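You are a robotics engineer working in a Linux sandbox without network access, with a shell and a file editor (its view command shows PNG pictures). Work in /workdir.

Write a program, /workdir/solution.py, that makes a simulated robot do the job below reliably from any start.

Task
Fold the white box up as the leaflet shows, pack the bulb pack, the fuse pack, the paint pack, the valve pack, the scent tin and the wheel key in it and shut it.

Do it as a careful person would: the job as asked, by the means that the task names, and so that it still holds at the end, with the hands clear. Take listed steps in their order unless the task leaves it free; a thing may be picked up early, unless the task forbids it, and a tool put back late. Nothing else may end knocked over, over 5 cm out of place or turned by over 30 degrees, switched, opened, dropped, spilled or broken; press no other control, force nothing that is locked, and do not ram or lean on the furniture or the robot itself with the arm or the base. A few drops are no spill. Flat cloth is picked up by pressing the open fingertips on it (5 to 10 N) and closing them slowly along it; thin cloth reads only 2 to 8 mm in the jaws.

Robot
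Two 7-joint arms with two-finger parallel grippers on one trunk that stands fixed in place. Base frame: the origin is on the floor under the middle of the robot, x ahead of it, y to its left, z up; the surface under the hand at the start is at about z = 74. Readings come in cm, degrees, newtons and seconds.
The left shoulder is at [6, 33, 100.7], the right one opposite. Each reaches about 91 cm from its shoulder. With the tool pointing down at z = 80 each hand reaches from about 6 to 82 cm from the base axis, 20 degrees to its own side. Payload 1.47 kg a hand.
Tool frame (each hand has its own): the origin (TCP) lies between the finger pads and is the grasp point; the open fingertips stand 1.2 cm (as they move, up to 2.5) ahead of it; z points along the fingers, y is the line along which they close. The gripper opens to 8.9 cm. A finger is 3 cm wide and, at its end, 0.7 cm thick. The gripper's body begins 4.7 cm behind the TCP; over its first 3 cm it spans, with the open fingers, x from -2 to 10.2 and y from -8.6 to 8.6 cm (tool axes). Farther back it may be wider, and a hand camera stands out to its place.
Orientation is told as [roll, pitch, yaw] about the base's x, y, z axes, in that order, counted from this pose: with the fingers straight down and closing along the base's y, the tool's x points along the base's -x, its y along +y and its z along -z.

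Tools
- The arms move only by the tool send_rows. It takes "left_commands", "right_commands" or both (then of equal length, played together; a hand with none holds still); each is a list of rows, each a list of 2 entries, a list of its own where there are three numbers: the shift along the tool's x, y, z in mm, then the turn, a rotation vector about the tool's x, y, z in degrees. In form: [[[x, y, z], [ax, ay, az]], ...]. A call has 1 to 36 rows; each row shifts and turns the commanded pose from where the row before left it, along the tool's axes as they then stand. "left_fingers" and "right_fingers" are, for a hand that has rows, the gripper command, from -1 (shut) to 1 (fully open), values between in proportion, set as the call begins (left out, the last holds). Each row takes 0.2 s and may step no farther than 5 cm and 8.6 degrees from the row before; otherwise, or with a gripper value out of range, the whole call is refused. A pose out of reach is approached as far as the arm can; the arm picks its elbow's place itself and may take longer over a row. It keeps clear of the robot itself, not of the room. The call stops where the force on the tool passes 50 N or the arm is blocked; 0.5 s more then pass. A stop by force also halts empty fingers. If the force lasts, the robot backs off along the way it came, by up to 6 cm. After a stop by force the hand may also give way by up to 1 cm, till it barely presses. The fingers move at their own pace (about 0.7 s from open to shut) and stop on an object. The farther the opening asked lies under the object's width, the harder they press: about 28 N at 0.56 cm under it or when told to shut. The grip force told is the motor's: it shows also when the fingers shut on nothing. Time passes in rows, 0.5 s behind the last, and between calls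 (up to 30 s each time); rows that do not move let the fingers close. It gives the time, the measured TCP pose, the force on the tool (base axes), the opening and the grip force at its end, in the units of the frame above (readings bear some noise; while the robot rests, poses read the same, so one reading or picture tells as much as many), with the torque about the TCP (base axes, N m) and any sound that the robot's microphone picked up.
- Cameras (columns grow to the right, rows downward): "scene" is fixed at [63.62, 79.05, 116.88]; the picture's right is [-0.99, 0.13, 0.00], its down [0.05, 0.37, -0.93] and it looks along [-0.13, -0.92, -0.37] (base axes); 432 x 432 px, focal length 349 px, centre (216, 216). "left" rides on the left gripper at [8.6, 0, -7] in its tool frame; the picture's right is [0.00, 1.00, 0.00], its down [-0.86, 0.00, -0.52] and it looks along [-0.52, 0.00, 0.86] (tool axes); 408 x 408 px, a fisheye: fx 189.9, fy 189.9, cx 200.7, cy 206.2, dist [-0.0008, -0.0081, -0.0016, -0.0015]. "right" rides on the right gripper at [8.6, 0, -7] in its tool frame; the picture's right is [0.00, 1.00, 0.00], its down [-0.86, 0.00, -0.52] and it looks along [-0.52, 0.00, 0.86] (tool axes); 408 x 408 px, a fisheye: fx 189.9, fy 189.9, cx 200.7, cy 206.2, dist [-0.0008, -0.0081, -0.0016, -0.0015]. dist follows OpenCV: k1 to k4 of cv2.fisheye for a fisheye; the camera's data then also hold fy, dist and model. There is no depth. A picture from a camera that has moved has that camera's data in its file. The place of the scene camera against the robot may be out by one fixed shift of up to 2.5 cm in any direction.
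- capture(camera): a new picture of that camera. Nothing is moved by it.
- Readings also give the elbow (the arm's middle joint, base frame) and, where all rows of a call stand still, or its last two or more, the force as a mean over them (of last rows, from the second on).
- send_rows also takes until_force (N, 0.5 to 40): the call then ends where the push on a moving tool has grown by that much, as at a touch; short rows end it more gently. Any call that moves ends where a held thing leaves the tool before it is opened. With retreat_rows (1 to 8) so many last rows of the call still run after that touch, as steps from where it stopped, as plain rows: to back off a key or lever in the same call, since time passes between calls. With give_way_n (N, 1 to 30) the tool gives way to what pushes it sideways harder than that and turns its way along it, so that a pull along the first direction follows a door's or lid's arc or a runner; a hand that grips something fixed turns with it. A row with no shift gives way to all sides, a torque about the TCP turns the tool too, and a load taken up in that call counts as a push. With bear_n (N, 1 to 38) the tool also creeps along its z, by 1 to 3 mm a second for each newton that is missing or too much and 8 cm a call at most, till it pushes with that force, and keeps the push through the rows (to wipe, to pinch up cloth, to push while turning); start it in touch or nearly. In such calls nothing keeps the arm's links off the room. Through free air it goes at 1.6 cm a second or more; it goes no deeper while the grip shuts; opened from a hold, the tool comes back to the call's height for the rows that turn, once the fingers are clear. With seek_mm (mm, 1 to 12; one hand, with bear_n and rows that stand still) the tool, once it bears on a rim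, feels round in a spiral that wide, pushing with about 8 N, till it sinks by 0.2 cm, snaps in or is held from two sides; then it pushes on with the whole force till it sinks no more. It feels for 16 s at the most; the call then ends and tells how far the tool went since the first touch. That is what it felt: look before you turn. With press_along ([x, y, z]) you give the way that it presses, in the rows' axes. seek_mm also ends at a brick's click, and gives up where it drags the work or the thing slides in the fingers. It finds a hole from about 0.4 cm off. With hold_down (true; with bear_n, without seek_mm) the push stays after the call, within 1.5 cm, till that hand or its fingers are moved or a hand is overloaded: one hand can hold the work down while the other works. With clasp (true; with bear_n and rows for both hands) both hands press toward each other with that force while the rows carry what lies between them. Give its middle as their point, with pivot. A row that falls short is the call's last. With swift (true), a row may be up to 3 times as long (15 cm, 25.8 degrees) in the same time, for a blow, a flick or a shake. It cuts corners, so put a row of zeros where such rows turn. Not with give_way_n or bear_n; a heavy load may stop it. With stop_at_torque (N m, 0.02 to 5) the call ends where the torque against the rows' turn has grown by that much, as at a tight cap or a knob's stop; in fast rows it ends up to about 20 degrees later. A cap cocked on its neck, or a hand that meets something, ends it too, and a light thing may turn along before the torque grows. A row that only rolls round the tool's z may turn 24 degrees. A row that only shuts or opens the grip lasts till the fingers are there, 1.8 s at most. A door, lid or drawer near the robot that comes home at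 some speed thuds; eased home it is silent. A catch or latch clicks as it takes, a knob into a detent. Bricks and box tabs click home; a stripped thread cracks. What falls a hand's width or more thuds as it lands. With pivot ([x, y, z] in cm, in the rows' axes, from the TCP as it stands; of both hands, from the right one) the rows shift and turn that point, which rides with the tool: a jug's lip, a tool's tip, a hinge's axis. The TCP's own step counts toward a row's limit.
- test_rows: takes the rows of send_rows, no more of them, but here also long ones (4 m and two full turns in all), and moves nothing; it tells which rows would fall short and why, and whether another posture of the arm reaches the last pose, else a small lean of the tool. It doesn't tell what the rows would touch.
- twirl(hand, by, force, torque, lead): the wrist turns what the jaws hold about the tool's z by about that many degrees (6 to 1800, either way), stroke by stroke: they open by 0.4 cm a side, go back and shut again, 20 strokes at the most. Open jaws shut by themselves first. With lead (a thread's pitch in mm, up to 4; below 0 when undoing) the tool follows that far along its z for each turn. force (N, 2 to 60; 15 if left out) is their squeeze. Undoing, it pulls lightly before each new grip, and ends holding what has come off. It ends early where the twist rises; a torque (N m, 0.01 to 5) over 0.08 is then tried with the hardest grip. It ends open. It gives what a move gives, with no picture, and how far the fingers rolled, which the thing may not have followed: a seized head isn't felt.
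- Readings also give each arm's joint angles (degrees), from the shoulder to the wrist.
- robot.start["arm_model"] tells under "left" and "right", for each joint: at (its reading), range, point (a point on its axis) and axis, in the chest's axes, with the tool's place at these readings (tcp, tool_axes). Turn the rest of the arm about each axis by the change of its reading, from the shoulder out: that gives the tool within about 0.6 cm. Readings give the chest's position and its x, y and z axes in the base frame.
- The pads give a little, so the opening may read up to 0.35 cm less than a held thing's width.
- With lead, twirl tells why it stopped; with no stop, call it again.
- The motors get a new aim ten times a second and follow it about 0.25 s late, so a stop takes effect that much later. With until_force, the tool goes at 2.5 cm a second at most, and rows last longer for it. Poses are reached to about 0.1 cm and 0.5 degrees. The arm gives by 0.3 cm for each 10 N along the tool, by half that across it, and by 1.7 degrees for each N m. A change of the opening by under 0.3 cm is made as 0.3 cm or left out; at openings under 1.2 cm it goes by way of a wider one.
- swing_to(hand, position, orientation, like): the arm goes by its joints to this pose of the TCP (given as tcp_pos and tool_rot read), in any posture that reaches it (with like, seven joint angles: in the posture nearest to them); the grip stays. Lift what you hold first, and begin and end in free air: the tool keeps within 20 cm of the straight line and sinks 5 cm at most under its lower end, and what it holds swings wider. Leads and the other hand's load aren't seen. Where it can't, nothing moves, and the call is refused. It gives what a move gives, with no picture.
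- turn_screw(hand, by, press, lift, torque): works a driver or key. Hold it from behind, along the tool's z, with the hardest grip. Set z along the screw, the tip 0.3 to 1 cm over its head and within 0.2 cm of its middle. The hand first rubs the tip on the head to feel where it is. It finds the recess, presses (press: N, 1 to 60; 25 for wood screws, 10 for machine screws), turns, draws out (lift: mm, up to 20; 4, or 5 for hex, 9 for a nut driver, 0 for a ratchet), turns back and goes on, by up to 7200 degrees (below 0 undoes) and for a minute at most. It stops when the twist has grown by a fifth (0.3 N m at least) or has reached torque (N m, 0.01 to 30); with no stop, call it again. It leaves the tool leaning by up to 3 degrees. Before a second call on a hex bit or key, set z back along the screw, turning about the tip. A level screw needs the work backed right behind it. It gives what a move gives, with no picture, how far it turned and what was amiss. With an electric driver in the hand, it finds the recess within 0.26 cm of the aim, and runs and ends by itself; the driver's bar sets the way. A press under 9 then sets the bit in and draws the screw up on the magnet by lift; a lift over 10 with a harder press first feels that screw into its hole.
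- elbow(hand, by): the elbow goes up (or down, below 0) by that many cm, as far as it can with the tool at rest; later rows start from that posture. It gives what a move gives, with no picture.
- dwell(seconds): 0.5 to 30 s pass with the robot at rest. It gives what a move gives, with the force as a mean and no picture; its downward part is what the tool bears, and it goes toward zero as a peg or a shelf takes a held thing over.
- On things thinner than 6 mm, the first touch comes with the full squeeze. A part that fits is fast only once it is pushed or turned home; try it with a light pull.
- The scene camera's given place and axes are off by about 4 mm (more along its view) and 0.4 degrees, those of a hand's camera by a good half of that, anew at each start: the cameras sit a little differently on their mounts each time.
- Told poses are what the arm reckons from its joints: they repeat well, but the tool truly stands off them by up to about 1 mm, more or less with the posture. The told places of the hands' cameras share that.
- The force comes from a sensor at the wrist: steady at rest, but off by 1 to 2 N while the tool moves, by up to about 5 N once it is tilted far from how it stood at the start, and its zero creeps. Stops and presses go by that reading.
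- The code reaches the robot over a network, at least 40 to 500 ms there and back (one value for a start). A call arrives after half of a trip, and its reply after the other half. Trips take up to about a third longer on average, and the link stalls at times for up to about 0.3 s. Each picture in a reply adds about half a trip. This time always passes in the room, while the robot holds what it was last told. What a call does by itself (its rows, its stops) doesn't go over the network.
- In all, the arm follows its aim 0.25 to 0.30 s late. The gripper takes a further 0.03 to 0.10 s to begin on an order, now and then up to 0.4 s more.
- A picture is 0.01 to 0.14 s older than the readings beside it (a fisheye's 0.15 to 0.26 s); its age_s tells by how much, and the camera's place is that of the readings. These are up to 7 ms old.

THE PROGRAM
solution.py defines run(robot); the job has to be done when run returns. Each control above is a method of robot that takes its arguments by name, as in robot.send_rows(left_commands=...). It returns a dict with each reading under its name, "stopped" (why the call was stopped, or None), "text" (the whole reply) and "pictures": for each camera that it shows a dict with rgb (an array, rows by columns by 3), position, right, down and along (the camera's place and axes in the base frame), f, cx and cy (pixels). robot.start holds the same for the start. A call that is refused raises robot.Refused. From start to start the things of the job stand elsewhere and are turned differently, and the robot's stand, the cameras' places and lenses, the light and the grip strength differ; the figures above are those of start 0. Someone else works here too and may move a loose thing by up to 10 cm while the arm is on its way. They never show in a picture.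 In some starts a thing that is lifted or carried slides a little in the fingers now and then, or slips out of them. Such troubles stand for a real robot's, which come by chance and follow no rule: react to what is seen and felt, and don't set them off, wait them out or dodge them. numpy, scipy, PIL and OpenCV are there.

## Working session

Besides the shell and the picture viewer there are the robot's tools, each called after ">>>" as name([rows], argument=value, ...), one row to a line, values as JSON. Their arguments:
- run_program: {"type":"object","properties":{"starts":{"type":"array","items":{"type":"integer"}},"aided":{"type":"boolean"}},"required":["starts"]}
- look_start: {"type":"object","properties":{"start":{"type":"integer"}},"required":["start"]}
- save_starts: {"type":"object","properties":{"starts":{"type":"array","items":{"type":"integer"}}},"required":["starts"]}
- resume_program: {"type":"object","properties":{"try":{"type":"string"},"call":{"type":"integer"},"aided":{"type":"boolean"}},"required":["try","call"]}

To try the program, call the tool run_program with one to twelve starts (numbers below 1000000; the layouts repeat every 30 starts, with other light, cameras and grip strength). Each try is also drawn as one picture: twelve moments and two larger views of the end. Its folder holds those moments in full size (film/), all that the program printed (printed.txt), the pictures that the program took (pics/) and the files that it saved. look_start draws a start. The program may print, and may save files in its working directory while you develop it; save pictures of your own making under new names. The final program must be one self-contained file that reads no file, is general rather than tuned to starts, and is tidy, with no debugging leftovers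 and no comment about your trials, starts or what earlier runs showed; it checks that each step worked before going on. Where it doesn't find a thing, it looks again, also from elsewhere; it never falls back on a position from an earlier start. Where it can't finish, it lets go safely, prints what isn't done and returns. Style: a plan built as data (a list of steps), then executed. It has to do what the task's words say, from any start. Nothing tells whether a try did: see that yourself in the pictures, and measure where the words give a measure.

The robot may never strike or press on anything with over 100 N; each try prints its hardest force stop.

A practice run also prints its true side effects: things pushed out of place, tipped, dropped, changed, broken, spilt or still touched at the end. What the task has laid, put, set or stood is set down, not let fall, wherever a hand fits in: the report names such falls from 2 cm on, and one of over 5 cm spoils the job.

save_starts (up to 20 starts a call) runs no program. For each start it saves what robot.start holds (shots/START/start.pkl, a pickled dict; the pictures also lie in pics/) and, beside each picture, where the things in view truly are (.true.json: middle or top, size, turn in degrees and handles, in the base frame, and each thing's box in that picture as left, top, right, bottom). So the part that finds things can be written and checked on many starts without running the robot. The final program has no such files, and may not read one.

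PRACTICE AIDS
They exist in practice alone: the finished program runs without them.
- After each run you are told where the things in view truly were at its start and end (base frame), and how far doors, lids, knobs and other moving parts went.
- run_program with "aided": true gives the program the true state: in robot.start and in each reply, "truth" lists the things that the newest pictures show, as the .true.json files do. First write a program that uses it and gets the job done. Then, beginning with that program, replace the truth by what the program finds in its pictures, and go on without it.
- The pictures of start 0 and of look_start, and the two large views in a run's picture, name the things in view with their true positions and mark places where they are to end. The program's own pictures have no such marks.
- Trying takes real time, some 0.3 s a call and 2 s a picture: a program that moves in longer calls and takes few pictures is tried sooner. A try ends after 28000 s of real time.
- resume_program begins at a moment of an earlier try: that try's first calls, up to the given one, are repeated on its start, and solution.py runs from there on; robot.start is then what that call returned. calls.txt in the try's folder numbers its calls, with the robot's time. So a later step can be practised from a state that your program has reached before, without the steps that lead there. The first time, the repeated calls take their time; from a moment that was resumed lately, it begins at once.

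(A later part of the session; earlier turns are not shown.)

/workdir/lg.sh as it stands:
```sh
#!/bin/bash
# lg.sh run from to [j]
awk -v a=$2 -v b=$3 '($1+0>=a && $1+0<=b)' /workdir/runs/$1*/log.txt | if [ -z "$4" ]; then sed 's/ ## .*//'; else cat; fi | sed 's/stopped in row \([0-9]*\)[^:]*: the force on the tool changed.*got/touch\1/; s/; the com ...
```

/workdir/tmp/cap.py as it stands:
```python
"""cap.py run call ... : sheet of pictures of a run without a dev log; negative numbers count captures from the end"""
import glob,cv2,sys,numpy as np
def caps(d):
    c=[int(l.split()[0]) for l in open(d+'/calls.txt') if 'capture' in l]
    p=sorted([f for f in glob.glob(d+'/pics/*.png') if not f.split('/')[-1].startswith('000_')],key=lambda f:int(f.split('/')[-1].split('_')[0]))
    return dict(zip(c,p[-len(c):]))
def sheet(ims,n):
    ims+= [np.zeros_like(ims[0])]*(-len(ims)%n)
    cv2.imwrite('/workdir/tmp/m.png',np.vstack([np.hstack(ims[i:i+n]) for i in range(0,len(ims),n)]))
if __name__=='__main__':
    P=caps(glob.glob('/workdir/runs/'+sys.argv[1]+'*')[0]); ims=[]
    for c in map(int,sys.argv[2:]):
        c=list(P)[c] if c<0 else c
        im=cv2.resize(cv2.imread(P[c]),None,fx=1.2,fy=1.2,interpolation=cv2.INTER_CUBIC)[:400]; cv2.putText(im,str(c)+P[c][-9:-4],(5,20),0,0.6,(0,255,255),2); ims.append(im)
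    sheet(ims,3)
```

>>> run_program(starts=[115,116,117,118,119,120,121,122], aided=true)

```text
start 115: the program ran to its end; ended at 897 s after 410 calls; force stops 0; side effects: none; picture: runs/084_start115/film.png
truly, at the start (base frame, cm): white box middle [47.1, -13.7, 74.1], turned -12.0 degrees; bulb pack middle [64.0, -32.3, 75.7], turned -18.0 degrees; white box inside top [47.2, -13.5, 74.3], turned -12.0 degrees; fuse pack middle [54.3, -49.5, 75.0], turned 3.0 degrees; paint pack middle [47.4, -41.1, 75.3], turned -8.0 degrees; valve pack middle [51.1, 29.0, 75.1], turned 118.0 degrees; scent tin middle [64.8, 34.1, 75.3], turned 32.0 degrees; wheel key middle [39.1, 28.7, 75.8], turned -97.0 degrees; white box front wall middle [44.9, -24.0, 74.1], turned to -0.0 degrees (shut 90.0, open 0.0); white box wall top middle [44.3, -26.7, 74.1], turned to -0.0 degrees (shut 90.0, open 0.0); white box left lid wing middle [40.3, 9.2, 74.1], turned to 0.0 degrees (shut 90.0, open 0.0); white box inner wall middle [43.7, -29.3, 74.1], turned to -0.0 degrees (shut 90.0, open 0.0); white box lid middle [51.5, 6.5, 74.1], turned to 0.0 degrees (shut 90.0, open 0.0); white box right front ear middle [57.1, -26.9, 74.1], turned to -0.0 degrees (shut 90.0, open 0.0); white box lid flap middle [53.6, 15.9, 74.1], turned to 0.0 degrees (shut 90.0, open 0.0); white box back wall middle [49.4, -3.3, 74.1], turned to -0.0 degrees (shut 90.0, open 0.0)
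truly, at the end (base frame, cm): white box middle [37.5, -7.7, 78.2], turned 0.0 degrees; bulb pack middle [64.0, -32.3, 75.7], turned -18.0 degrees; white box inside top [37.5, -7.5, 78.3], turned 0.0 degrees; fuse pack middle [54.3, -49.5, 75.0], turned 3.0 degrees; paint pack middle [47.4, -41.1, 75.3], turned -8.0 degrees; valve pack middle [53.0, 38.9, 75.1], turned 98.0 degrees; scent tin middle [64.8, 34.1, 75.3], turned 32.0 degrees; wheel key middle [39.1, 36.6, 75.8], turned -87.0 degrees; white box wall top middle [37.4, -12.1, 86.4], turned to 88.0 degrees (shut 90.0, open 0.0); white box front wall middle [37.4, -13.6, 84.4], turned to 89.4 degrees (shut 90.0, open 0.0); white box inner wall middle [37.4, -12.9, 84.1], turned to 91.2 degrees (shut 90.0, open 0.0); white box right side middle [47.6, -6.6, 80.3], turned to 89.1 degrees (shut 90.0, open 0.0); white box lid flap middle [37.6, 21.3, 75.8], turned to 0.7 degrees (shut 90.0, open 0.0); white box right lid wing middle [49.1, 12.0, 74.9], turned to 1.3 degrees (shut 90.0, open 0.0); white box lid middle [37.5, 11.8, 74.9], turned to 5.5 degrees (shut 90.0, open 0.0); white box left side middle [27.3, -6.5, 80.3], turned to 89.1 degrees (shut 90.0, open 0.0)
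truly, parts that move: white box front wall turns from 90 (shut) to 0 (open) degrees: -0 at the start, -0 to 91.2 on the way, 89.4 at the end; white box wall top turns from 90 (shut) to 0 (open) degrees: -0 at the start, -0 to 99 on the way, 88 at the end; white box left lid wing turns from 90 (shut) to 0 (open) degrees: 0 at the start, 0 to 7.5 on the way, 1.4 at the end; white box inner wall turns from 90 (shut) to 0 (open) degrees: -0 at the start, -0 to 109.1 on the way, 91.2 at the end; white box lid turns from 90 (shut) to 0 (open) degrees: 0 at the start, -1.3 to 19.7 on the way, 5.5 at the end; white box right front ear turns from 90 (shut) to 0 (open) degrees: -0 at the start, -10.6 to 137.8 on the way, 89.6 at the end; white box lid flap turns from 90 (shut) to 0 (open) degrees: 0 at the start, 0 to 5.2 on the way, 0.7 at the end; white box back wall turns from 90 (shut) to 0 (open) degrees: -0 at the start, -0 to 80.8 on the way, 30.1 at the end
FAILED at 12 fold the flap in t=897 troubles 5

start 116: the program ran to its end; ended at 1529 s after 725 calls; force stops 0; side effects: none; picture: runs/084_start116/film.png
truly, at the start (base frame, cm): white box middle [60.1, -18.7, 74.1], turned 24.0 degrees; bulb pack middle [51.1, -60.3, 75.7], turned -130.0 degrees; white box inside top [60.1, -18.5, 74.3], turned 24.0 degrees; fuse pack middle [58.5, -51.6, 75.0], turned -142.0 degrees; paint pack middle [50.6, -42.6, 75.3], turned 167.0 degrees; valve pack middle [75.1, 12.4, 75.1], turned -63.0 degrees; scent tin middle [49.9, 30.3, 75.3], turned 77.0 degrees; wheel key middle [47.4, 21.3, 75.8], turned -169.0 degrees; white box lid middle [51.6, 0.1, 74.1], turned to -0.0 degrees (shut 90.0, open 0.0); white box lid flap middle [47.6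, 8.9, 74.1], turned to 0.0 degrees (shut 90.0, open 0.0); white box left lid wing middle [40.9, -4.4, 74.1], turned to 0.0 degrees (shut 90.0, open 0.0); white box left front ear middle [53.2, -33.6, 74.1], turned to -0.0 degrees (shut 90.0, open 0.0); white box back wall middle [55.7, -9.0, 74.1], turned to -0.0 degrees (shut 90.0, open 0.0); white box right lid wing middle [62.0, 5.2, 74.1], turned to 0.0 degrees (shut 90.0, open 0.0); white box left side middle [48.7, -23.9, 74.1], turned to 0.0 degrees (shut 90.0, open 0.0); white box left back ear middle [44.4, -14.3, 74.1], turned to 0.0 degrees (shut 90.0, open 0.0)
truly, at the end (base frame, cm): white box inside top [52.8, -8.8, 74.3], turned 0.0 degrees; white box wall top middle [52.8, -16.9, 79.0], turned to 86.6 degrees (shut 90.0, open 0.0); white box front wall middle [52.8, -17.2, 76.6], turned to 89.4 degrees (shut 90.0, open 0.0); white box inner wall middle [52.8, -16.5, 76.6], turned to 92.6 degrees (shut 90.0, open 0.0); white box lid flap middle [52.8, -16.1, 76.3], turned to 87.1 degrees (shut 90.0, open 0.0); white box lid middle [52.8, -8.5, 78.6], turned to 93.0 degrees (shut 90.0, open 0.0); white box left side middle [42.6, -9.0, 76.6], turned to 89.5 degrees (shut 90.0, open 0.0); white box right lid wing middle [62.4, -8.7, 76.8], turned to 92.9 degrees (shut 90.0, open 0.0); white box right side middle [62.9, -9.0, 76.6], turned to 89.5 degrees (shut 90.0, open 0.0); white box back wall middle [52.7, -0.8, 76.6], turned to 89.4 degrees (shut 90.0, open 0.0)
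truly, parts that move: white box lid turns from 90 (shut) to 0 (open) degrees: -0 at the start, -1.4 to 93 on the way, 93 at the end; white box lid flap turns from 90 (shut) to 0 (open) degrees: 0 at the start, -0.4 to 129 on the way, 87.1 at the end; white box left lid wing turns from 90 (shut) to 0 (open) degrees: 0 at the start, 0 to 149.4 on the way, 89.1 at the end; white box left front ear turns from 90 (shut) to 0 (open) degrees: -0 at the start, -5.8 to 139.1 on the way, 89.6 at the end; white box back wall turns from 90 (shut) to 0 (open) degrees: -0 at the start, -0 to 90.5 on the way, 89.4 at the end; white box right lid wing turns from 90 (shut) to 0 (open) degrees: 0 at the start, 0 to 155.4 on the way, 92.9 at the end; white box left side turns from 90 (shut) to 0 (open) degrees: 0 at the start, 0 to 137.3 on the way, 89.5 at the end; white box left back ear turns from 90 (shut) to 0 (open) degrees: 0 at the start, -5.8 to 144.1 on the way, 89.5 at the end
ALL DONE t=1529 troubles 3

start 117: the program ran to its end; ended at 849 s after 394 calls; force stops 0; side effects: none; picture: runs/084_start117/film.png
truly, at the start (base frame, cm): white box middle [62.8, -10.6, 74.1], turned -6.0 degrees; bulb pack middle [64.7, -43.3, 75.7], turned 31.0 degrees; white box inside top [62.8, -10.4, 74.3], turned -6.0 degrees; fuse pack middle [50.8, -33.8, 75.0], turned 93.0 degrees; paint pack middle [52.5, -43.7, 75.3], turned -121.0 degrees; valve pack middle [56.5, 37.6, 75.1], turned -151.0 degrees; scent tin middle [55.8, 27.1, 75.3], turned -105.0 degrees; wheel key middle [47.4, 19.8, 75.8], turned -37.0 degrees; white box lid flap middle [65.9, 19.5, 74.1], turned to 0.0 degrees (shut 90.0, open 0.0); white box left lid wing middle [53.4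, 11.4, 74.1], turned to 0.0 degrees (shut 90.0, open 0.0); white box lid middle [64.9, 9.9, 74.1], turned to 0.0 degrees (shut 90.0, open 0.0); white box left front ear middle [49.3, -20.0, 74.1], turned to -0.0 degrees (shut 90.0, open 0.0); white box left side middle [50.3, -9.3, 74.1], turned to 0.0 degrees (shut 90.0, open 0.0); white box left back ear middle [51.4, 1.1, 74.1], turned to 0.0 degrees (shut 90.0, open 0.0); white box back wall middle [63.9, -0.1, 74.1], turned to -0.0 degrees (shut 90.0, open 0.0); white box right lid wing middle [76.4, 9.1, 74.1], turned to 0.0 degrees (shut 90.0, open 0.0)
truly, at the end (base frame, cm): white box middle [47.2, -7.3, 78.7], turned 0.0 degrees; bulb pack middle [64.7, -43.3, 75.7], turned 31.0 degrees; white box inside top [47.2, -7.0, 78.8], turned 0.0 degrees; fuse pack middle [58.1, -52.0, 75.0], turned 160.0 degrees; paint pack middle [52.5, -43.7, 75.3], turned -121.0 degrees; valve pack middle [56.5, 37.6, 75.1], turned -151.0 degrees; scent tin middle [71.1, 33.0, 75.3], turned -101.0 degrees; wheel key middle [46.6, 36.6, 75.8], turned -15.0 degrees; white box wall top middle [47.2, -11.1, 87.1], turned to 88.5 degrees (shut 90.0, open 0.0); white box front wall middle [47.2, -12.7, 85.3], turned to 89.4 degrees (shut 90.0, open 0.0); white box inner wall middle [47.2, -12.1, 85.0], turned to 90.7 degrees (shut 90.0, open 0.0); white box left side middle [37.0, -5.8, 80.7], turned to 89.1 degrees (shut 90.0, open 0.0); white box lid flap middle [47.4, 21.6, 74.1], turned to 0.0 degrees (shut 90.0, open 0.0); white box right side middle [57.4, -6.0, 80.7], turned to 89.1 degrees (shut 90.0, open 0.0); white box lid middle [47.3, 12.0, 74.2], turned to -0.3 degrees (shut 90.0, open 0.0); white box left lid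 wing middle [35.8, 12.3, 74.2], turned to 1.4 degrees (shut 90.0, open 0.0)
truly, parts that move: white box lid flap turns from 90 (shut) to 0 (open) degrees: 0 at the start, 0 to 5.2 on the way, 0 at the end; white box left lid wing turns from 90 (shut) to 0 (open) degrees: 0 at the start, 0 to 7.1 on the way, 1.4 at the end; white box lid turns from 90 (shut) to 0 (open) degrees: 0 at the start, -0.4 to 10.5 on the way, -0.3 at the end; white box left front ear turns from 90 (shut) to 0 (open) degrees: -0 at the start, -9.8 to 138.6 on the way, 89.6 at the end; white box left side turns from 90 (shut) to 0 (open) degrees: 0 at the start, 0 to 139.2 on the way, 89.1 at the end; white box left back ear turns from 90 (shut) to 0 (open) degrees: 0 at the start, -9.8 to 142 on the way, 84.2 at the end; white box back wall turns from 90 (shut) to 0 (open) degrees: -0 at the start, -0.3 to 87.7 on the way, 34.4 at the end; white box right lid wing turns from 90 (shut) to 0 (open) degrees: 0 at the start, 0 to 1.4 on the way, 1.3 at the end
FAILED at 12 fold the flap in t=849 troubles 6

start 118: the program ran to its end; ended at 848 s after 389 calls; force stops 0; side effects: none; picture: runs/084_start118/film.png
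truly, at the start (base frame, cm): white box middle [57.4, -12.4, 74.1], turned 5.0 degrees; bulb pack middle [68.1, -48.5, 75.7], turned -125.0 degrees; white box inside top [57.4, -12.2, 74.3], turned 5.0 degrees; fuse pack middle [79.0, -26.8, 75.0], turned -150.0 degrees; paint pack middle [61.0, -44.0, 75.3], turned 77.0 degrees; valve pack middle [66.8, 36.3, 75.1], turned 30.0 degrees; scent tin middle [54.1, 28.3, 75.3], turned -149.0 degrees; wheel key middle [69.3, 25.7, 75.8], turned 4.0 degrees; white box left lid wing middle [44.0, 7.4, 74.1], turned to 0.0 degrees (shut 90.0, open 0.0); white box lid middle [55.5, 8.2, 74.1], turned to 0.0 degrees (shut 90.0, open 0.0); white box lid flap middle [54.7, 17.7, 74.1], turned to 0.0 degrees (shut 90.0, open 0.0); white box back wall middle [56.4, -1.9, 74.1], turned to -0.0 degrees (shut 90.0, open 0.0); white box left back ear middle [43.9, -3.0, 74.1], turned to 0.0 degrees (shut 90.0, open 0.0); white box right lid wing middle [67.0, 9.5, 74.1], turned to 0.0 degrees (shut 90.0, open 0.0); white box right back ear middle [68.9, -0.8, 74.1], turned to 0.0 degrees (shut 90.0, open 0.0); white box left side middle [44.9, -13.5, 74.1], turned to 0.0 degrees (shut 90.0, open 0.0)
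truly, at the end (base frame, cm): white box middle [47.4, -7.2, 78.7], turned 0.0 degrees; bulb pack middle [68.1, -48.5, 75.7], turned -125.0 degrees; white box inside top [47.4, -7.0, 78.7], turned 0.0 degrees; fuse pack middle [79.0, -26.8, 75.0], turned -150.0 degrees; paint pack middle [61.0, -44.0, 75.3], turned 77.0 degrees; valve pack middle [65.5, 44.0, 75.1], turned 10.0 degrees; scent tin middle [54.3, 38.6, 75.3], turned -134.0 degrees; wheel key middle [69.3, 25.7, 75.8], turned 4.0 degrees; white box wall top middle [47.4, -11.1, 87.0], turned to 87.2 degrees (shut 90.0, open 0.0); white box front wall middle [47.4, -12.7, 85.2], turned to 89.4 degrees (shut 90.0, open 0.0); white box inner wall middle [47.4, -12.1, 84.9], turned to 91.9 degrees (shut 90.0, open 0.0); white box left side middle [37.2, -5.9, 80.7], turned to 89.1 degrees (shut 90.0, open 0.0); white box lid flap middle [47.5, 21.6, 74.2], turned to -0.1 degrees (shut 90.0, open 0.0); white box right side middle [57.6, -5.9, 80.7], turned to 89.1 degrees (shut 90.0, open 0.0); white box lid middle [47.4, 12.0, 74.2], turned to -1.2 degrees (shut 90.0, open 0.0); white box left lid wing middle [35.9, 12.4, 74.2], turned to 1.4 degrees (shut 90.0, open 0.0)
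truly, parts that move: white box left lid wing turns from 90 (shut) to 0 (open) degrees: 0 at the start, 0 to 6.5 on the way, 1.4 at the end; white box lid turns from 90 (shut) to 0 (open) degrees: 0 at the start, -1.4 to 9.1 on the way, -1.2 at the end; white box lid flap turns from 90 (shut) to 0 (open) degrees: 0 at the start, -0.1 to 5.8 on the way, -0.1 at the end; white box back wall turns from 90 (shut) to 0 (open) degrees: -0 at the start, -0 to 88.7 on the way, 34.5 at the end; white box left back ear turns from 90 (shut) to 0 (open) degrees: 0 at the start, -6.9 to 142.5 on the way, 84.1 at the end; white box right lid wing turns from 90 (shut) to 0 (open) degrees: 0 at the start, 0 to 1.5 on the way, 1.3 at the end; white box right back ear turns from 90 (shut) to 0 (open) degrees: 0 at the start, -12.2 to 142 on the way, 84.1 at the end; white box left side turns from 90 (shut) to 0 (open) degrees: 0 at the start, 0 to 137.9 on the way, 89.1 at the end
FAILED at 12 fold the flap in t=848 troubles 4

start 119: the program ran to its end; ended at 1205 s after 550 calls; force stops 0; side effects: none; picture: runs/084_start119/film.png
truly, at the start (base frame, cm): white box middle [55.7, -15.6, 74.1], turned 24.0 degrees; bulb pack middle [68.6, -38.5, 75.7], turned 17.0 degrees; white box inside top [55.6, -15.4, 74.3], turned 24.0 degrees; fuse pack middle [50.8, -40.0, 75.0], turned -20.0 degrees; paint pack middle [45.7, -48.7, 75.3], turned -14.0 degrees; valve pack middle [61.7, 19.8, 75.1], turned 75.0 degrees; scent tin middle [50.0, 41.4, 75.3], turned 117.0 degrees; wheel key middle [43.7, 25.4, 75.8], turned 161.0 degrees; white box lid flap middle [43.3, 12.0, 74.1], turned to 0.0 degrees (shut 90.0, open 0.0); white box lid middle [47.2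, 3.2, 74.1], turned to -0.0 degrees (shut 90.0, open 0.0); white box right lid wing middle [57.6, 8.2, 74.1], turned to 0.0 degrees (shut 90.0, open 0.0); white box left front ear middle [48.6, -30.5, 74.1], turned to -0.0 degrees (shut 90.0, open 0.0); white box left lid wing middle [36.6, -1.2, 74.1], turned to 0.0 degrees (shut 90.0, open 0.0); white box back wall middle [51.4, -5.9, 74.1], turned to -0.0 degrees (shut 90.0, open 0.0); white box left side middle [44.2, -20.7, 74.1], turned to 0.0 degrees (shut 90.0, open 0.0); white box wall top middle [61.1, -27.7, 74.1], turned to -0.0 degrees (shut 90.0, open 0.0)
truly, at the end (base frame, cm): white box inside top [47.9, -8.8, 74.3], turned 0.0 degrees; white box wall top middle [47.8, -16.9, 79.0], turned to 88.9 degrees (shut 90.0, open 0.0); white box front wall middle [47.8, -17.2, 76.6], turned to 89.4 degrees (shut 90.0, open 0.0); white box inner wall middle [47.8, -16.5, 76.6], turned to 90.3 degrees (shut 90.0, open 0.0); white box lid flap middle [47.8, -16.0, 76.4], turned to 84.9 degrees (shut 90.0, open 0.0); white box lid middle [47.9, -8.3, 78.6], turned to 94.7 degrees (shut 90.0, open 0.0); white box left side middle [37.7, -9.0, 76.6], turned to 89.6 degrees (shut 90.0, open 0.0); white box right lid wing middle [57.5, -8.6, 76.8], turned to 93.3 degrees (shut 90.0, open 0.0); white box right side middle [58.0, -9.0, 76.6], turned to 89.6 degrees (shut 90.0, open 0.0); white box back wall middle [47.9, -0.7, 76.6], turned to 87.5 degrees (shut 90.0, open 0.0)
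truly, parts that move: white box lid flap turns from 90 (shut) to 0 (open) degrees: 0 at the start, 0 to 95.4 on the way, 84.9 at the end; white box lid turns from 90 (shut) to 0 (open) degrees: -0 at the start, -0 to 94.7 on the way, 94.7 at the end; white box right lid wing turns from 90 (shut) to 0 (open) degrees: 0 at the start, 0 to 156.8 on the way, 93.3 at the end; white box left front ear turns from 90 (shut) to 0 (open) degrees: -0 at the start, -6.7 to 136.9 on the way, 89.6 at the end; white box left lid wing turns from 90 (shut) to 0 (open) degrees: 0 at the start, 0 to 150 on the way, 89.6 at the end; white box back wall turns from 90 (shut) to 0 (open) degrees: -0 at the start, -1.5 to 90.5 on the way, 87.5 at the end; white box left side turns from 90 (shut) to 0 (open) degrees: 0 at the start, 0 to 137.7 on the way, 89.6 at the end; white box wall top turns from 90 (shut) to 0 (open) degrees: -0 at the start, -0 to 98.7 on the way, 88.9 at the end
ALL DONE t=1205 troubles 0

start 120: the program ran to its end; ended at 1295 s after 564 calls; force stops 0; side effects: none; picture: runs/084_start120/film.png
truly, at the start (base frame, cm): white box middle [56.6, -8.9, 74.1], turned -25.0 degrees; bulb pack middle [50.1, -35.8, 75.7], turned 9.0 degrees; white box inside top [56.7, -8.7, 74.3], turned -25.0 degrees; fuse pack middle [73.3, -42.0, 75.0], turned -138.0 degrees; paint pack middle [58.9, -40.0, 75.3], turned 77.0 degrees; valve pack middle [46.9, 16.1, 75.1], turned -67.0 degrees; scent tin middle [44.0, 29.5, 75.3], turned 1.0 degrees; wheel key middle [58.3, 26.6, 75.8], turned 89.0 degrees; white box inner wall middle [49.9, -23.4, 74.1], turned to 0.0 degrees (shut 90.0, open 0.0); white box wall top middle [51.0, -21.0, 74.1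], turned to -0.0 degrees (shut 90.0, open 0.0); white box left lid wing middle [54.8, 15.0, 74.1], turned to 0.0 degrees (shut 90.0, open 0.0); white box left back ear middle [49.6, 5.9, 74.1], turned to 0.0 degrees (shut 90.0, open 0.0); white box left front ear middle [40.7, -13.4, 74.1], turned to -0.0 degrees (shut 90.0, open 0.0); white box front wall middle [52.2, -18.5, 74.1], turned to -0.0 degrees (shut 90.0, open 0.0); white box left side middle [45.2, -3.6, 74.1], turned to 0.0 degrees (shut 90.0, open 0.0); white box right front ear middle [63.5, -23.9, 74.1], turned to -0.0 degrees (shut 90.0, open 0.0)
truly, at the end (base frame, cm): white box inside top [47.6, -9.1, 74.3], turned -1.0 degrees; white box wall top middle [47.6, -17.1, 79.0], turned to 88.9 degrees (shut 90.0, open 0.0); white box front wall middle [47.6, -17.4, 76.6], turned to 89.4 degrees (shut 90.0, open 0.0); white box inner wall middle [47.6, -16.7, 76.6], turned to 90.2 degrees (shut 90.0, open 0.0); white box lid flap middle [47.6, -16.3, 76.4], turned to 84.9 degrees (shut 90.0, open 0.0); white box lid middle [47.7, -8.6, 78.6], turned to 94.7 degrees (shut 90.0, open 0.0); white box left side middle [37.5, -9.2, 76.6], turned to 89.6 degrees (shut 90.0, open 0.0); white box right lid wing middle [57.3, -8.9, 76.8], turned to 92.7 degrees (shut 90.0, open 0.0); white box right side middle [57.8, -9.4, 76.6], turned to 89.6 degrees (shut 90.0, open 0.0); white box back wall middle [47.7, -1.0, 76.6], turned to 87.5 degrees (shut 90.0, open 0.0)
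truly, parts that move: white box inner wall turns from 90 (shut) to 0 (open) degrees: 0 at the start, 0 to 109.4 on the way, 90.2 at the end; white box wall top turns from 90 (shut) to 0 (open) degrees: -0 at the start, -0 to 97.8 on the way, 88.9 at the end; white box left lid wing turns from 90 (shut) to 0 (open) degrees: 0 at the start, 0 to 150.3 on the way, 89.8 at the end; white box left back ear turns from 90 (shut) to 0 (open) degrees: 0 at the start, -8 to 142.4 on the way, 89.4 at the end; white box left front ear turns from 90 (shut) to 0 (open) degrees: -0 at the start, -8 to 137.2 on the way, 89.6 at the end; white box front wall turns from 90 (shut) to 0 (open) degrees: -0 at the start, -0 to 90.6 on the way, 89.4 at the end; white box left side turns from 90 (shut) to 0 (open) degrees: 0 at the start, 0 to 138.4 on the way, 89.6 at the end; white box right front ear turns from 90 (shut) to 0 (open) degrees: -0 at the start, -7.6 to 138.4 on the way, 89.6 at the end
ALL DONE t=1295 troubles 0

start 121: the program ran to its end; ended at 808 s after 366 calls; force stops 0; side effects: none; picture: runs/084_start121/film.png
truly, at the start (base frame, cm): white box middle [62.6, -14.9, 74.1], turned -6.0 degrees; bulb pack middle [80.9, -36.2, 75.7], turned -39.0 degrees; white box inside top [62.6, -14.8, 74.3], turned -6.0 degrees; fuse pack middle [68.1, -47.3, 75.0], turned 18.0 degrees; paint pack middle [52.2, -49.0, 75.3], turned 111.0 degrees; valve pack middle [57.4, 39.4, 75.1], turned -100.0 degrees; scent tin middle [81.6, 18.1, 75.3], turned -147.0 degrees; wheel key middle [48.2, 5.9, 75.8], turned -166.0 degrees; white box left lid wing middle [53.3, 7.1, 74.1], turned to 0.0 degrees (shut 90.0, open 0.0); white box left back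 ear middle [51.2, -3.2, 74.1], turned to 0.0 degrees (shut 90.0, open 0.0); white box lid middle [64.8, 5.6, 74.1], turned to 0.0 degrees (shut 90.0, open 0.0); white box lid flap middle [65.8, 15.1, 74.1], turned to 0.0 degrees (shut 90.0, open 0.0); white box back wall middle [63.7, -4.4, 74.1], turned to -0.0 degrees (shut 90.0, open 0.0); white box left side middle [50.1, -13.6, 74.1], turned to 0.0 degrees (shut 90.0, open 0.0); white box right lid wing middle [76.3, 4.7, 74.1], turned to 0.0 degrees (shut 90.0, open 0.0)
truly, at the end (base frame, cm): white box middle [52.2, -7.3, 78.7], turned 0.0 degrees; bulb pack middle [80.9, -36.2, 75.7], turned -39.0 degrees; white box inside top [52.2, -7.1, 78.7], turned 0.0 degrees; fuse pack middle [68.1, -47.3, 75.0], turned 18.0 degrees; paint pack middle [52.2, -49.0, 75.3], turned 111.0 degrees; valve pack middle [57.4, 39.4, 75.1], turned -100.0 degrees; scent tin middle [81.6, 18.1, 75.3], turned -147.0 degrees; wheel key middle [49.9, 40.1, 75.8], turned -135.0 degrees; white box wall top middle [52.2, -11.2, 87.1], turned to 88.7 degrees (shut 90.0, open 0.0); white box front wall middle [52.2, -12.8, 85.3], turned to 89.4 degrees (shut 90.0, open 0.0); white box inner wall middle [52.2, -12.2, 84.9], turned to 90.5 degrees (shut 90.0, open 0.0); white box left side middle [42.1, -5.9, 80.7], turned to 89.1 degrees (shut 90.0, open 0.0); white box lid flap middle [52.5, 21.5, 74.2], turned to 0.1 degrees (shut 90.0, open 0.0); white box left lid wing middle [40.8, 12.3, 74.2], turned to 1.4 degrees (shut 90.0, open 0.0); white box lid middle [52.4, 11.9, 74.2], turned to -1.0 degrees (shut 90.0, open 0.0); white box right side middle [62.4, -6.1, 80.7], turned to 89.1 degrees (shut 90.0, open 0.0)
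truly, parts that move: white box left lid wing turns from 90 (shut) to 0 (open) degrees: 0 at the start, 0 to 7 on the way, 1.4 at the end; white box left back ear turns from 90 (shut) to 0 (open) degrees: 0 at the start, -7.5 to 142.2 on the way, 84.2 at the end; white box lid turns from 90 (shut) to 0 (open) degrees: 0 at the start, -1.1 to 9.6 on the way, -1 at the end; white box lid flap turns from 90 (shut) to 0 (open) degrees: 0 at the start, 0 to 5.6 on the way, 0.1 at the end; white box back wall turns from 90 (shut) to 0 (open) degrees: -0 at the start, -0 to 88 on the way, 34.6 at the end; white box left side turns from 90 (shut) to 0 (open) degrees: 0 at the start, 0 to 138.1 on the way, 89.1 at the end; white box right lid wing turns from 90 (shut) to 0 (open) degrees: 0 at the start, 0 to 1.5 on the way, 1.3 at the end; white box left front ear turns from 90 (shut) to 0 (open) degrees: -0 at the start, -7.6 to 138.7 on the way, 89.6 at the end
FAILED at 12 fold the flap in t=808 troubles 6

start 122: the program ran to its end; ended at 787 s after 362 calls; force stops 0; side effects: none; picture: runs/084_start122/film.png
truly, at the start (base frame, cm): white box middle [60.8, 14.3, 74.1], turned 160.0 degrees; bulb pack middle [76.1, -24.9, 75.7], turned -33.0 degrees; white box inside top [60.7, 14.2, 74.3], turned 160.0 degrees; fuse pack middle [48.9, -29.3, 75.0], turned 179.0 degrees; paint pack middle [62.6, -38.9, 75.3], turned -169.0 degrees; valve pack middle [80.5, 35.4, 75.1], turned -160.0 degrees; scent tin middle [48.5, 38.4, 75.3], turned 30.0 degrees; wheel key middle [50.9, 46.3, 75.8], turned 175.0 degrees; white box right side middle [48.9, 18.6, 74.1], turned to 0.0 degrees (shut 90.0, open 0.0); white box lid flap middle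 [50.6, -14.1, 74.1], turned to 0.0 degrees (shut 90.0, open 0.0); white box right back ear middle [45.4, 8.7, 74.1], turned to 0.0 degrees (shut 90.0, open 0.0); white box right front ear middle [52.6, 28.7, 74.1], turned to -0.0 degrees (shut 90.0, open 0.0); white box right lid wing middle [42.8, -1.5, 74.1], turned to 0.0 degrees (shut 90.0, open 0.0); white box lid middle [53.8, -5.1, 74.1], turned to 0.0 degrees (shut 90.0, open 0.0); white box back wall middle [57.2, 4.4, 74.1], turned to -0.0 degrees (shut 90.0, open 0.0); white box left lid wing middle [64.6, -9.3, 74.1], turned to 0.0 degrees (shut 90.0, open 0.0)
truly, at the end (base frame, cm): white box middle [47.3, 8.9, 74.1], turned -179.0 degrees; bulb pack middle [76.1, -24.9, 75.7], turned -33.0 degrees; white box inside top [47.3, 8.7, 74.3], turned -179.0 degrees; fuse pack middle [48.8, -38.1, 75.0], turned 173.0 degrees; paint pack middle [62.6, -38.9, 75.3], turned -169.0 degrees; valve pack middle [80.5, 35.4, 75.1], turned -160.0 degrees; scent tin middle [59.4, 42.4, 75.3], turned 37.0 degrees; wheel key middle [50.9, 46.3, 75.8], turned 175.0 degrees; white box lid flap middle [47.6, -17.8, 86.1], turned to 1.3 degrees (shut 90.0, open 0.0); white box wall top middle [47.2, 16.7, 79.0], turned to 89.4 degrees (shut 90.0, open 0.0); white box lid middle [47.5, -9.8, 80.8], turned to 3.6 degrees (shut 90.0, open 0.0); white box right lid wing middle [36.0, -10.2, 81.0], turned to 1.4 degrees (shut 90.0, open 0.0); white box front wall middle [47.2, 17.0, 76.6], turned to 89.4 degrees (shut 90.0, open 0.0); white box inner wall middle [47.2, 16.3, 76.6], turned to 89.8 degrees (shut 90.0, open 0.0); white box left lid wing middle [59.1, -10.0, 81.0], turned to 1.3 degrees (shut 90.0, open 0.0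); white box left front ear middle [54.5, 16.8, 76.6], turned to 89.6 degrees (shut 90.0, open 0.0)
truly, parts that move: white box right side turns from 90 (shut) to 0 (open) degrees: 0 at the start, 0 to 137 on the way, 89.1 at the end; white box lid flap turns from 90 (shut) to 0 (open) degrees: 0 at the start, -0.1 to 5.2 on the way, 1.3 at the end; white box right back ear turns from 90 (shut) to 0 (open) degrees: 0 at the start, -5.1 to 141.9 on the way, 83.3 at the end; white box right front ear turns from 90 (shut) to 0 (open) degrees: -0 at the start, -5.1 to 140.6 on the way, 89.6 at the end; white box right lid wing turns from 90 (shut) to 0 (open) degrees: 0 at the start, 0 to 7.3 on the way, 1.4 at the end; white box lid turns from 90 (shut) to 0 (open) degrees: 0 at the start, -1.1 to 16.3 on the way, 3.6 at the end; white box back wall turns from 90 (shut) to 0 (open) degrees: -0 at the start, -0 to 83.1 on the way, 30 at the end; white box left lid wing turns from 90 (shut) to 0 (open) degrees: 0 at the start, 0 to 1.5 on the way, 1.3 at the end
FAILED at 12 fold the flap in t=786 troubles 4
```

```bash
cd /workdir && for d in runs/084*; do echo "== $d $(tail -1 $d/notes.txt)"; awk '/^\[11 /{p=1} /^\[17 /{p=0} p' $d/notes.txt | sed -E 's/ ERR\[[^]]*\] -?[0-9.]* tilt[0-9]*//; s/ [fn][FB]E=[0-9\/]*//g; s/ [fn]S=[0-9\/]*//g; s/ tilt [0-9]* lid at.*//; s/ t[0-9]*\]/]/' | cut -c1-110 | grep -v "confirm c[0-9]* ag0.[6-9]"; grep TROUBLE $d/notes.txt | cut -c1-90; done
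```

```text
== runs/084_start115 FAILED at 12 fold the flap in
[11 c282] lay the blank along  ag0.59 (6.2 -9.2 89.7) 
[11 c300] start the back wall ag0.62 (6.3 -9.2 89.7) BW=25/20 LID=0/6
[11 c318] raise the back wall ag0.61 (6.3 -9.2 89.6) BW=42
  TROUBLE at 321: the fingers did not land on the card
[12 c334] fold the flap in ag0.73 (6.3 -9.0 89.3) B=31 BW=36
[12 c345] stand the box on its ag0.62 (6.1 -9.1 90.3) BW=36/32
  TROUBLE at 348: the fingers did not land on the card
[12 c361] fold the flap in ag0.71 (6.3 -8.8 90.0) B=30 BW=35
[12 c372] stand the box on its ag0.61 (6.2 -9.1 90.4) 
  TROUBLE at 375: the fingers did not land on the card
[12 c390] fold the flap in ag0.59 (6.2 -9.0 90.1)
  TROUBLE at 393: the fingers did not land on the card
[12 c406] fold the flap in ag0.75 (6.2 -8.7 89.7) B=30 BW=34
FAILED at 12 fold the flap in
  TROUBLE at 30: the valve pack is not in the grip
  TROUBLE at 321: the fingers did not land on the card
  TROUBLE at 348: the fingers did not land on the card
  TROUBLE at 375: the fingers did not land on the card
  TROUBLE at 393: the fingers did not land on the card
== runs/084_start116 ALL DONE
[11 c282] start the back wall ag0.60 (6.3 -8.0 90.5) BW=23/23
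[11 c297] raise the back wall ag0.63 (6.3 -8.1 90.4) BW=40
  TROUBLE at 300: the fingers did not land on the card
[12 c311] fold the flap in ag0.75 (6.4 -7.8 90.1) B=26 BW=33
[12 c322] stand the box on its ag0.62 (6.0 -9.1 90.3)
  TROUBLE at 325: the fingers did not land on the card
[12 c336] fold the flap in ag0.69 (6.1 -8.7 89.9) B=33 BW=33
[12 c347] stand the box on its ag0.60 (5.9 -9.1 90.3) 
  TROUBLE at 350: the fingers did not land on the card
[12 c361] fold the flap in ag0.74 (6.1 -8.7 90.1) B=26 BW=33
[12 c372] stand the box on its ag0.61 (6.0 -9.1 90.2)
   confirm c381 ag0.47 d[ 0.22 -0.33] 0.5
[12 c388] fold the flap in ag0.66 (6.1 -9.7 90.6) B=33 BW=34 FL=69/71
[13 c402] start the far wing ag0.65 (6.0 -9.6 90.3) B=33 BW=34 fW=14
[13 c423] fold the far wing in ag0.67 (6.0 -9.6 90.3) B=34 BW=34 fW=94
[14 c444] fold the near wing i ag0.63 (6.0 -9.7 90.2) B=34 BW=33 nW=87/89
[15 c453] pull the box onto th ag0.63 (11.5 -9.1 90.1) 
[16 c468] raise the back wall ag0.66 (11.5 -9.2 90.1) BW=43
  TROUBLE at 300: the fingers did not land on the card
  TROUBLE at 325: the fingers did not land on the card
  TROUBLE at 350: the fingers did not land on the card
== runs/084_start117 FAILED at 12 fold the flap in
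[11 c274] start the back wall ag0.62 (6.1 -7.9 449.0) BW=24/23
[11 c289] raise the back wall ag0.63 (6.0 -8.0 449.0) BW=41
  TROUBLE at 292: the fingers did not land on the card
[12 c303] fold the flap in ag0.77 (6.0 -7.7 448.7) B=34 BW=35
  !! 304 right hand out of reach, approached as far as the arm can: row 9 (row 9: the arm would meet the other
  TROUBLE at 304: a pose is out of reach
[12 c309] stand the box on its ag0.75 (6.0 -7.7 448.6) B=34 BW=35
[12 c320] stand the box on its ag0.61 (6.0 -9.0 89.8)
  TROUBLE at 323: the fingers did not land on the card
[12 c334] fold the flap in ag0.76 (6.0 -8.7 89.5) B=34 BW=35
  !! 335 right hand out of reach, approached as far as the arm can: row 9 (row 9: the arm would meet the other
  TROUBLE at 335: a pose is out of reach
[12 c340] stand the box on its ag0.76 (6.0 -8.7 89.4) B=34 BW=35
[12 c351] stand the box on its ag0.61 (6.0 -8.9 90.0) 
  TROUBLE at 354: the fingers did not land on the card
[12 c365] fold the flap in ag0.82 (6.0 -8.7 89.6) B=26 BW=34
[12 c376] stand the box on its ag0.59 (6.0 -8.9 90.0)
  TROUBLE at 379: the fingers did not land on the card
[12 c390] fold the flap in ag0.79 (6.0 -8.6 89.8) B=34 BW=35
FAILED at 12 fold the flap in
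  TROUBLE at 292: the fingers did not land on the card
  TROUBLE at 304: a pose is out of reach
  TROUBLE at 323: the fingers did not land on the card
  TROUBLE at 335: a pose is out of reach
  TROUBLE at 354: the fingers did not land on the card
  TROUBLE at 379: the fingers did not land on the card
== runs/084_start118 FAILED at 12 fold the flap in
[11 c281] start the back wall ag0.63 (6.0 -8.1 89.9) BW=23/24
[11 c296] raise the back wall ag0.63 (6.0 -8.2 89.8) BW=40
  TROUBLE at 299: the fingers did not land on the card
[12 c310] fold the flap in ag0.76 (6.0 -7.9 89.2) B=34 BW=34
[12 c321] stand the box on its ag0.61 (6.0 -9.0 90.2) 
  TROUBLE at 324: the fingers did not land on the card
[12 c335] fold the flap in ag0.76 (6.0 -8.8 89.7) B=34 BW=34
[12 c346] stand the box on its ag0.60 (6.0 -9.0 90.3) 
  TROUBLE at 349: the fingers did not land on the card
[12 c360] fold the flap in ag0.80 (5.9 -8.8 89.6) B=26 BW=34
[12 c371] stand the box on its ag0.61 (6.0 -9.1 90.1)
  TROUBLE at 374: the fingers did not land on the card
[12 c385] fold the flap in ag0.76 (6.2 -8.6 90.0) B=34 BW=34
FAILED at 12 fold the flap in
  TROUBLE at 299: the fingers did not land on the card
  TROUBLE at 324: the fingers did not land on the card
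  TROUBLE at 349: the fingers did not land on the card
  TROUBLE at 374: the fingers did not land on the card
== runs/084_start119 ALL DONE
[11 c282] start the back wall ag0.65 (5.8 -8.2 89.9) BW=25/22
[11 c299] raise the back wall ag0.65 (5.8 -8.2 89.8) BW=42 LID=0/5
   confirm c308 ag0.44 d[-0.08 -0.43] -0.2
[12 c315] fold the flap in ag0.70 (5.7 -8.8 89.7) BW=32 FL=50/51
[13 c329] start the far wing ag0.75 (5.6 -8.7 89.1) B=31 BW=32 fW=18
[13 c349] fold the far wing in ag0.70 (5.6 -8.7 89.0) fW=95/94
[14 c358] lay the blank along  ag0.64 (6.0 -9.0 90.0)
[14 c384] fold the near wing i ag0.69 (6.0 -9.0 89.9) nW=87/90
[15 c393] pull the box onto th ag0.62 (11.5 -9.0 90.0) FL=55/51 nW=84
   confirm c400 ag0.58 d[0.08 0.02] 0.2
[16 c408] raise the back wall ag0.69 (11.5 -9.0 89.9) BW=45
== runs/084_start120 ALL DONE
[11 c319] start the back wall ag0.61 (6.3 -8.8 450.4) BW=23/23
[11 c336] raise the back wall ag0.63 (6.2 -8.8 450.4) BW=40
   confirm c344 ag0.53 d[ 0.04 -0.75] -0.1
[12 c351] fold the flap in ag0.73 (6.3 -9.8 450.5) B=35 BW=35 FL=44/44
[13 c365] start the far wing ag0.73 (6.3 -9.7 449.9) B=35 BW=35 fW=17
[13 c387] fold the far wing in ag0.72 (6.3 -9.7 449.9) B=35 BW=35 fW=95
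[14 c408] fold the near wing i ag0.67 (6.3 -9.7 449.8) B=35 BW=35 nW=88/90
[15 c419] pull the box onto th ag0.62 (11.5 -9.1 90.0) FL=40/44 fW=96/93
   confirm c426 ag0.56 d[0.18 0.11] 0.4
[16 c434] raise the back wall ag0.62 (11.4 -9.1 89.9) BW=42 FL=45/44 nW=85/90
== runs/084_start121 FAILED at 12 fold the flap in
[11 c246] start the back wall ag0.60 (6.0 -8.3 449.5) BW=23/23
[11 c261] raise the back wall ag0.61 (6.0 -8.4 449.4) BW=40
  TROUBLE at 264: the fingers did not land on the card
[12 c275] fold the flap in ag0.81 (6.0 -8.1 449.2) B=27 BW=34
[12 c286] stand the box on its ag0.60 (6.0 -9.1 89.7)
  TROUBLE at 289: the fingers did not land on the card
[12 c300] fold the flap in ag0.74 (6.0 -8.9 89.4) B=34 BW=34
  !! 301 right hand out of reach, approached as far as the arm can: row 9 (row 9: the arm would meet the other
  TROUBLE at 301: a pose is out of reach
[12 c306] stand the box on its ag0.75 (6.0 -8.9 89.4) B=34 BW=34
[12 c317] stand the box on its ag0.59 (6.0 -9.0 89.6)
  TROUBLE at 320: the fingers did not land on the card
[12 c331] fold the flap in ag0.74 (6.0 -8.6 89.3) B=34 BW=34
  !! 332 right hand out of reach, approached as far as the arm can: row 9 (row 9: the arm would meet the other
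  TROUBLE at 332: a pose is out of reach
[12 c337] stand the box on its ag0.75 (6.0 -8.7 89.3) B=34 BW=34
[12 c348] stand the box on its ag0.60 (6.1 -9.0 89.7) 
  TROUBLE at 351: the fingers did not land on the card
[12 c362] fold the flap in ag0.75 (6.0 -8.7 89.5) B=34 BW=34
FAILED at 12 fold the flap in
  TROUBLE at 264: the fingers did not land on the card
  TROUBLE at 289: the fingers did not land on the card
  TROUBLE at 301: a pose is out of reach
  TROUBLE at 320: the fingers did not land on the card
  TROUBLE at 332: a pose is out of reach
  TROUBLE at 351: the fingers did not land on the card
== runs/084_start122 FAILED at 12 fold the flap in
[11 c279] start the back wall ag0.74 (6.2 8.2 269.9) BW=25/21
[11 c294] raise the back wall ag0.75 (6.1 8.3 270.0) BW=42
  TROUBLE at 297: the fingers did not land on the card
[12 c310] fold the flap in ag0.76 (6.1 8.4 270.3) BW=37/34 LID=0/5
  TROUBLE at 313: the fingers did not land on the card
[12 c326] fold the flap in ag0.75 (6.1 8.5 270.4) FL=5/1
  TROUBLE at 329: the fingers did not land on the card
[12 c342] fold the flap in ag0.76 (6.2 8.7 270.5) 
  TROUBLE at 345: the fingers did not land on the card
[12 c358] fold the flap in ag0.77 (6.1 8.9 270.6) BW=33/30
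FAILED at 12 fold the flap in
  TROUBLE at 297: the fingers did not land on the card
  TROUBLE at 313: the fingers did not land on the card
  TROUBLE at 329: the fingers did not land on the card
  TROUBLE at 345: the fingers did not land on the card
```

```bash
cd /workdir && W=170 ./lg.sh 084_start118 297 301; W=170 ./lg.sh 084_start120 337 348 | grep -v capture; grep -h "B=2[67]" runs/084*/notes.txt | cut -c1-120; python tmp/cap.py 084_start120 343 344
```

```text
297 t=632 l* p[47.83, 24.51, 76.62] F[0.0, 1.2, -0.5] g0.0/18.2 | r p[41.64, -10.16, 90.98] F[0.2, -0.2, 0.1] g0.0/16.4 
298 t=638 l p[47.81, 24.55, 76.64] F[0.2, 1.2, -1.3] g0.0/19.1 | r* p[46.42, 12.06, 78.81] F[-0.7, -0.4, 1.4] g0.0/16.6 
299 t=640 l p[47.81, 24.58, 76.59] F[0.3, 2.0, -1.9] g0.0/18.8 | r* p[46.49, 12.09, 78.35] F[-0.9, -1.5, 2.9] g0.0/16.4 touch5
300 t=643 l* p[47.94, 27.97, 95.57] F[0.2, 0.6, -0.3] g0.0/18.7 | r p[46.47, 12.12, 78.26] F[-0.1, -0.4, 0.2] g0.0/16.7 
301 t=648 l p[47.95, 27.97, 95.56] F[0.0, 0.6, -0.3] g0.0/18.7 | r* p[46.45, 6.92, 93.38] F[0.1, -0.4, 0.1] g0.0/16.5 
337 t=739 l* p[42.79, 23.9, 76.54] F[-0.5, 0.1, -0.3] g0.0/21.7 | r p[45.94, -21.91, 105.06] F[-0.5, 0.8, 0.6] g0.0/18.7 
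338 t=747 l p[42.75, 23.87, 76.54] F[-0.3, 0.2, -0.2] g0.0/21.7 | r* p[41.64, 11.22, 78.59] F[-0.5, 1.1, 0.9] g0.0/18.6 
339 t=749 l p[42.76, 23.93, 76.49] F[-0.4, 1.1, -1.3] g0.0/21.4 | r* p[41.75, 11.28, 77.62] F[-0.7, -0.1, 2.9] g0.0/18.6 touch6
340 t=750 l p[42.73, 23.95, 76.42] F[-0.8, 2.4, -3.7] g0.0/21.7 | r* p[41.52, 10.91, 76.71] F[0.2, 0.2, 9.4] g0.0/18.7 
341 t=752 l p[42.75, 23.93, 76.46] F[-0.4, 2.2, -3.9] g0.0/22.1 | r* p[41.52, 10.89, 76.54] F[-1.8, -0.1, 20.6] g0.0/18.7 
342 t=753 l p[42.75, 23.93, 76.46] F[-0.1, 2.2, -3.5] g0.0/21.5 | r* p[41.51, 10.87, 76.52] F[-1.3, 0.4, 26.1] g0.0/18.7 
345 t=758 l* p[42.86, 20.87, 78.88] F[-3.4, 6.1, 8.0] g0.0/21.9 | r p[41.51, 10.87, 76.52] F[-0.9, 0.7, 25.6] g0.0/18.5 
346 t=761 l p[42.86, 20.84, 78.88] F[-3.1, 5.5, 7.9] g0.0/21.6 | r p[41.51, 10.87, 76.52] F[-0.8, 0.5, 25.9] g0.0/18.0 
347 t=764 l* p[42.81, 27.3, 83.64] F[-0.5, 0.3, -0.2] g0.0/21.4 | r p[41.51, 10.87, 76.52] F[-1.1, 0.6, 26.0] g0.0/19.0 
348 t=766 l p[42.85, 27.22, 83.61] F[-0.4, 0.1, -0.1] g0.0/21.9 | r* p[41.41, 10.84, 84.45] F[-0.2, 0.8, 0.5] g0.0/18.5 
[12 c311 t654] fold the flap in ag0.75 (6.4 -7.8 90.1) ERR[-0.02 -0.09] 0.1 tilt27 B=26 BW=33 nBE=81
[12 c361 t770] fold the flap in ag0.74 (6.1 -8.7 90.1) ERR[ 0.04 -0.1 ] 0.1 tilt27 B=26 BW=33 nBE=78
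[12 c365 t782] fold the flap in ag0.82 (6.0 -8.7 89.6) ERR[0.07 0.01] -0.4 tilt27 B=26 BW=34 fBE=92 nBE=91
[12 c360 t780] fold the flap in ag0.80 (5.9 -8.8 89.6) ERR[0.01 0.  ] -0.4 tilt27 B=26 BW=34 fBE=80 nBE=89
[12 c275 t601] fold the flap in ag0.81 (6.0 -8.1 449.2) ERR[0.03 0.  ] 0.2 tilt27 B=27 BW=34 nBE=91
```

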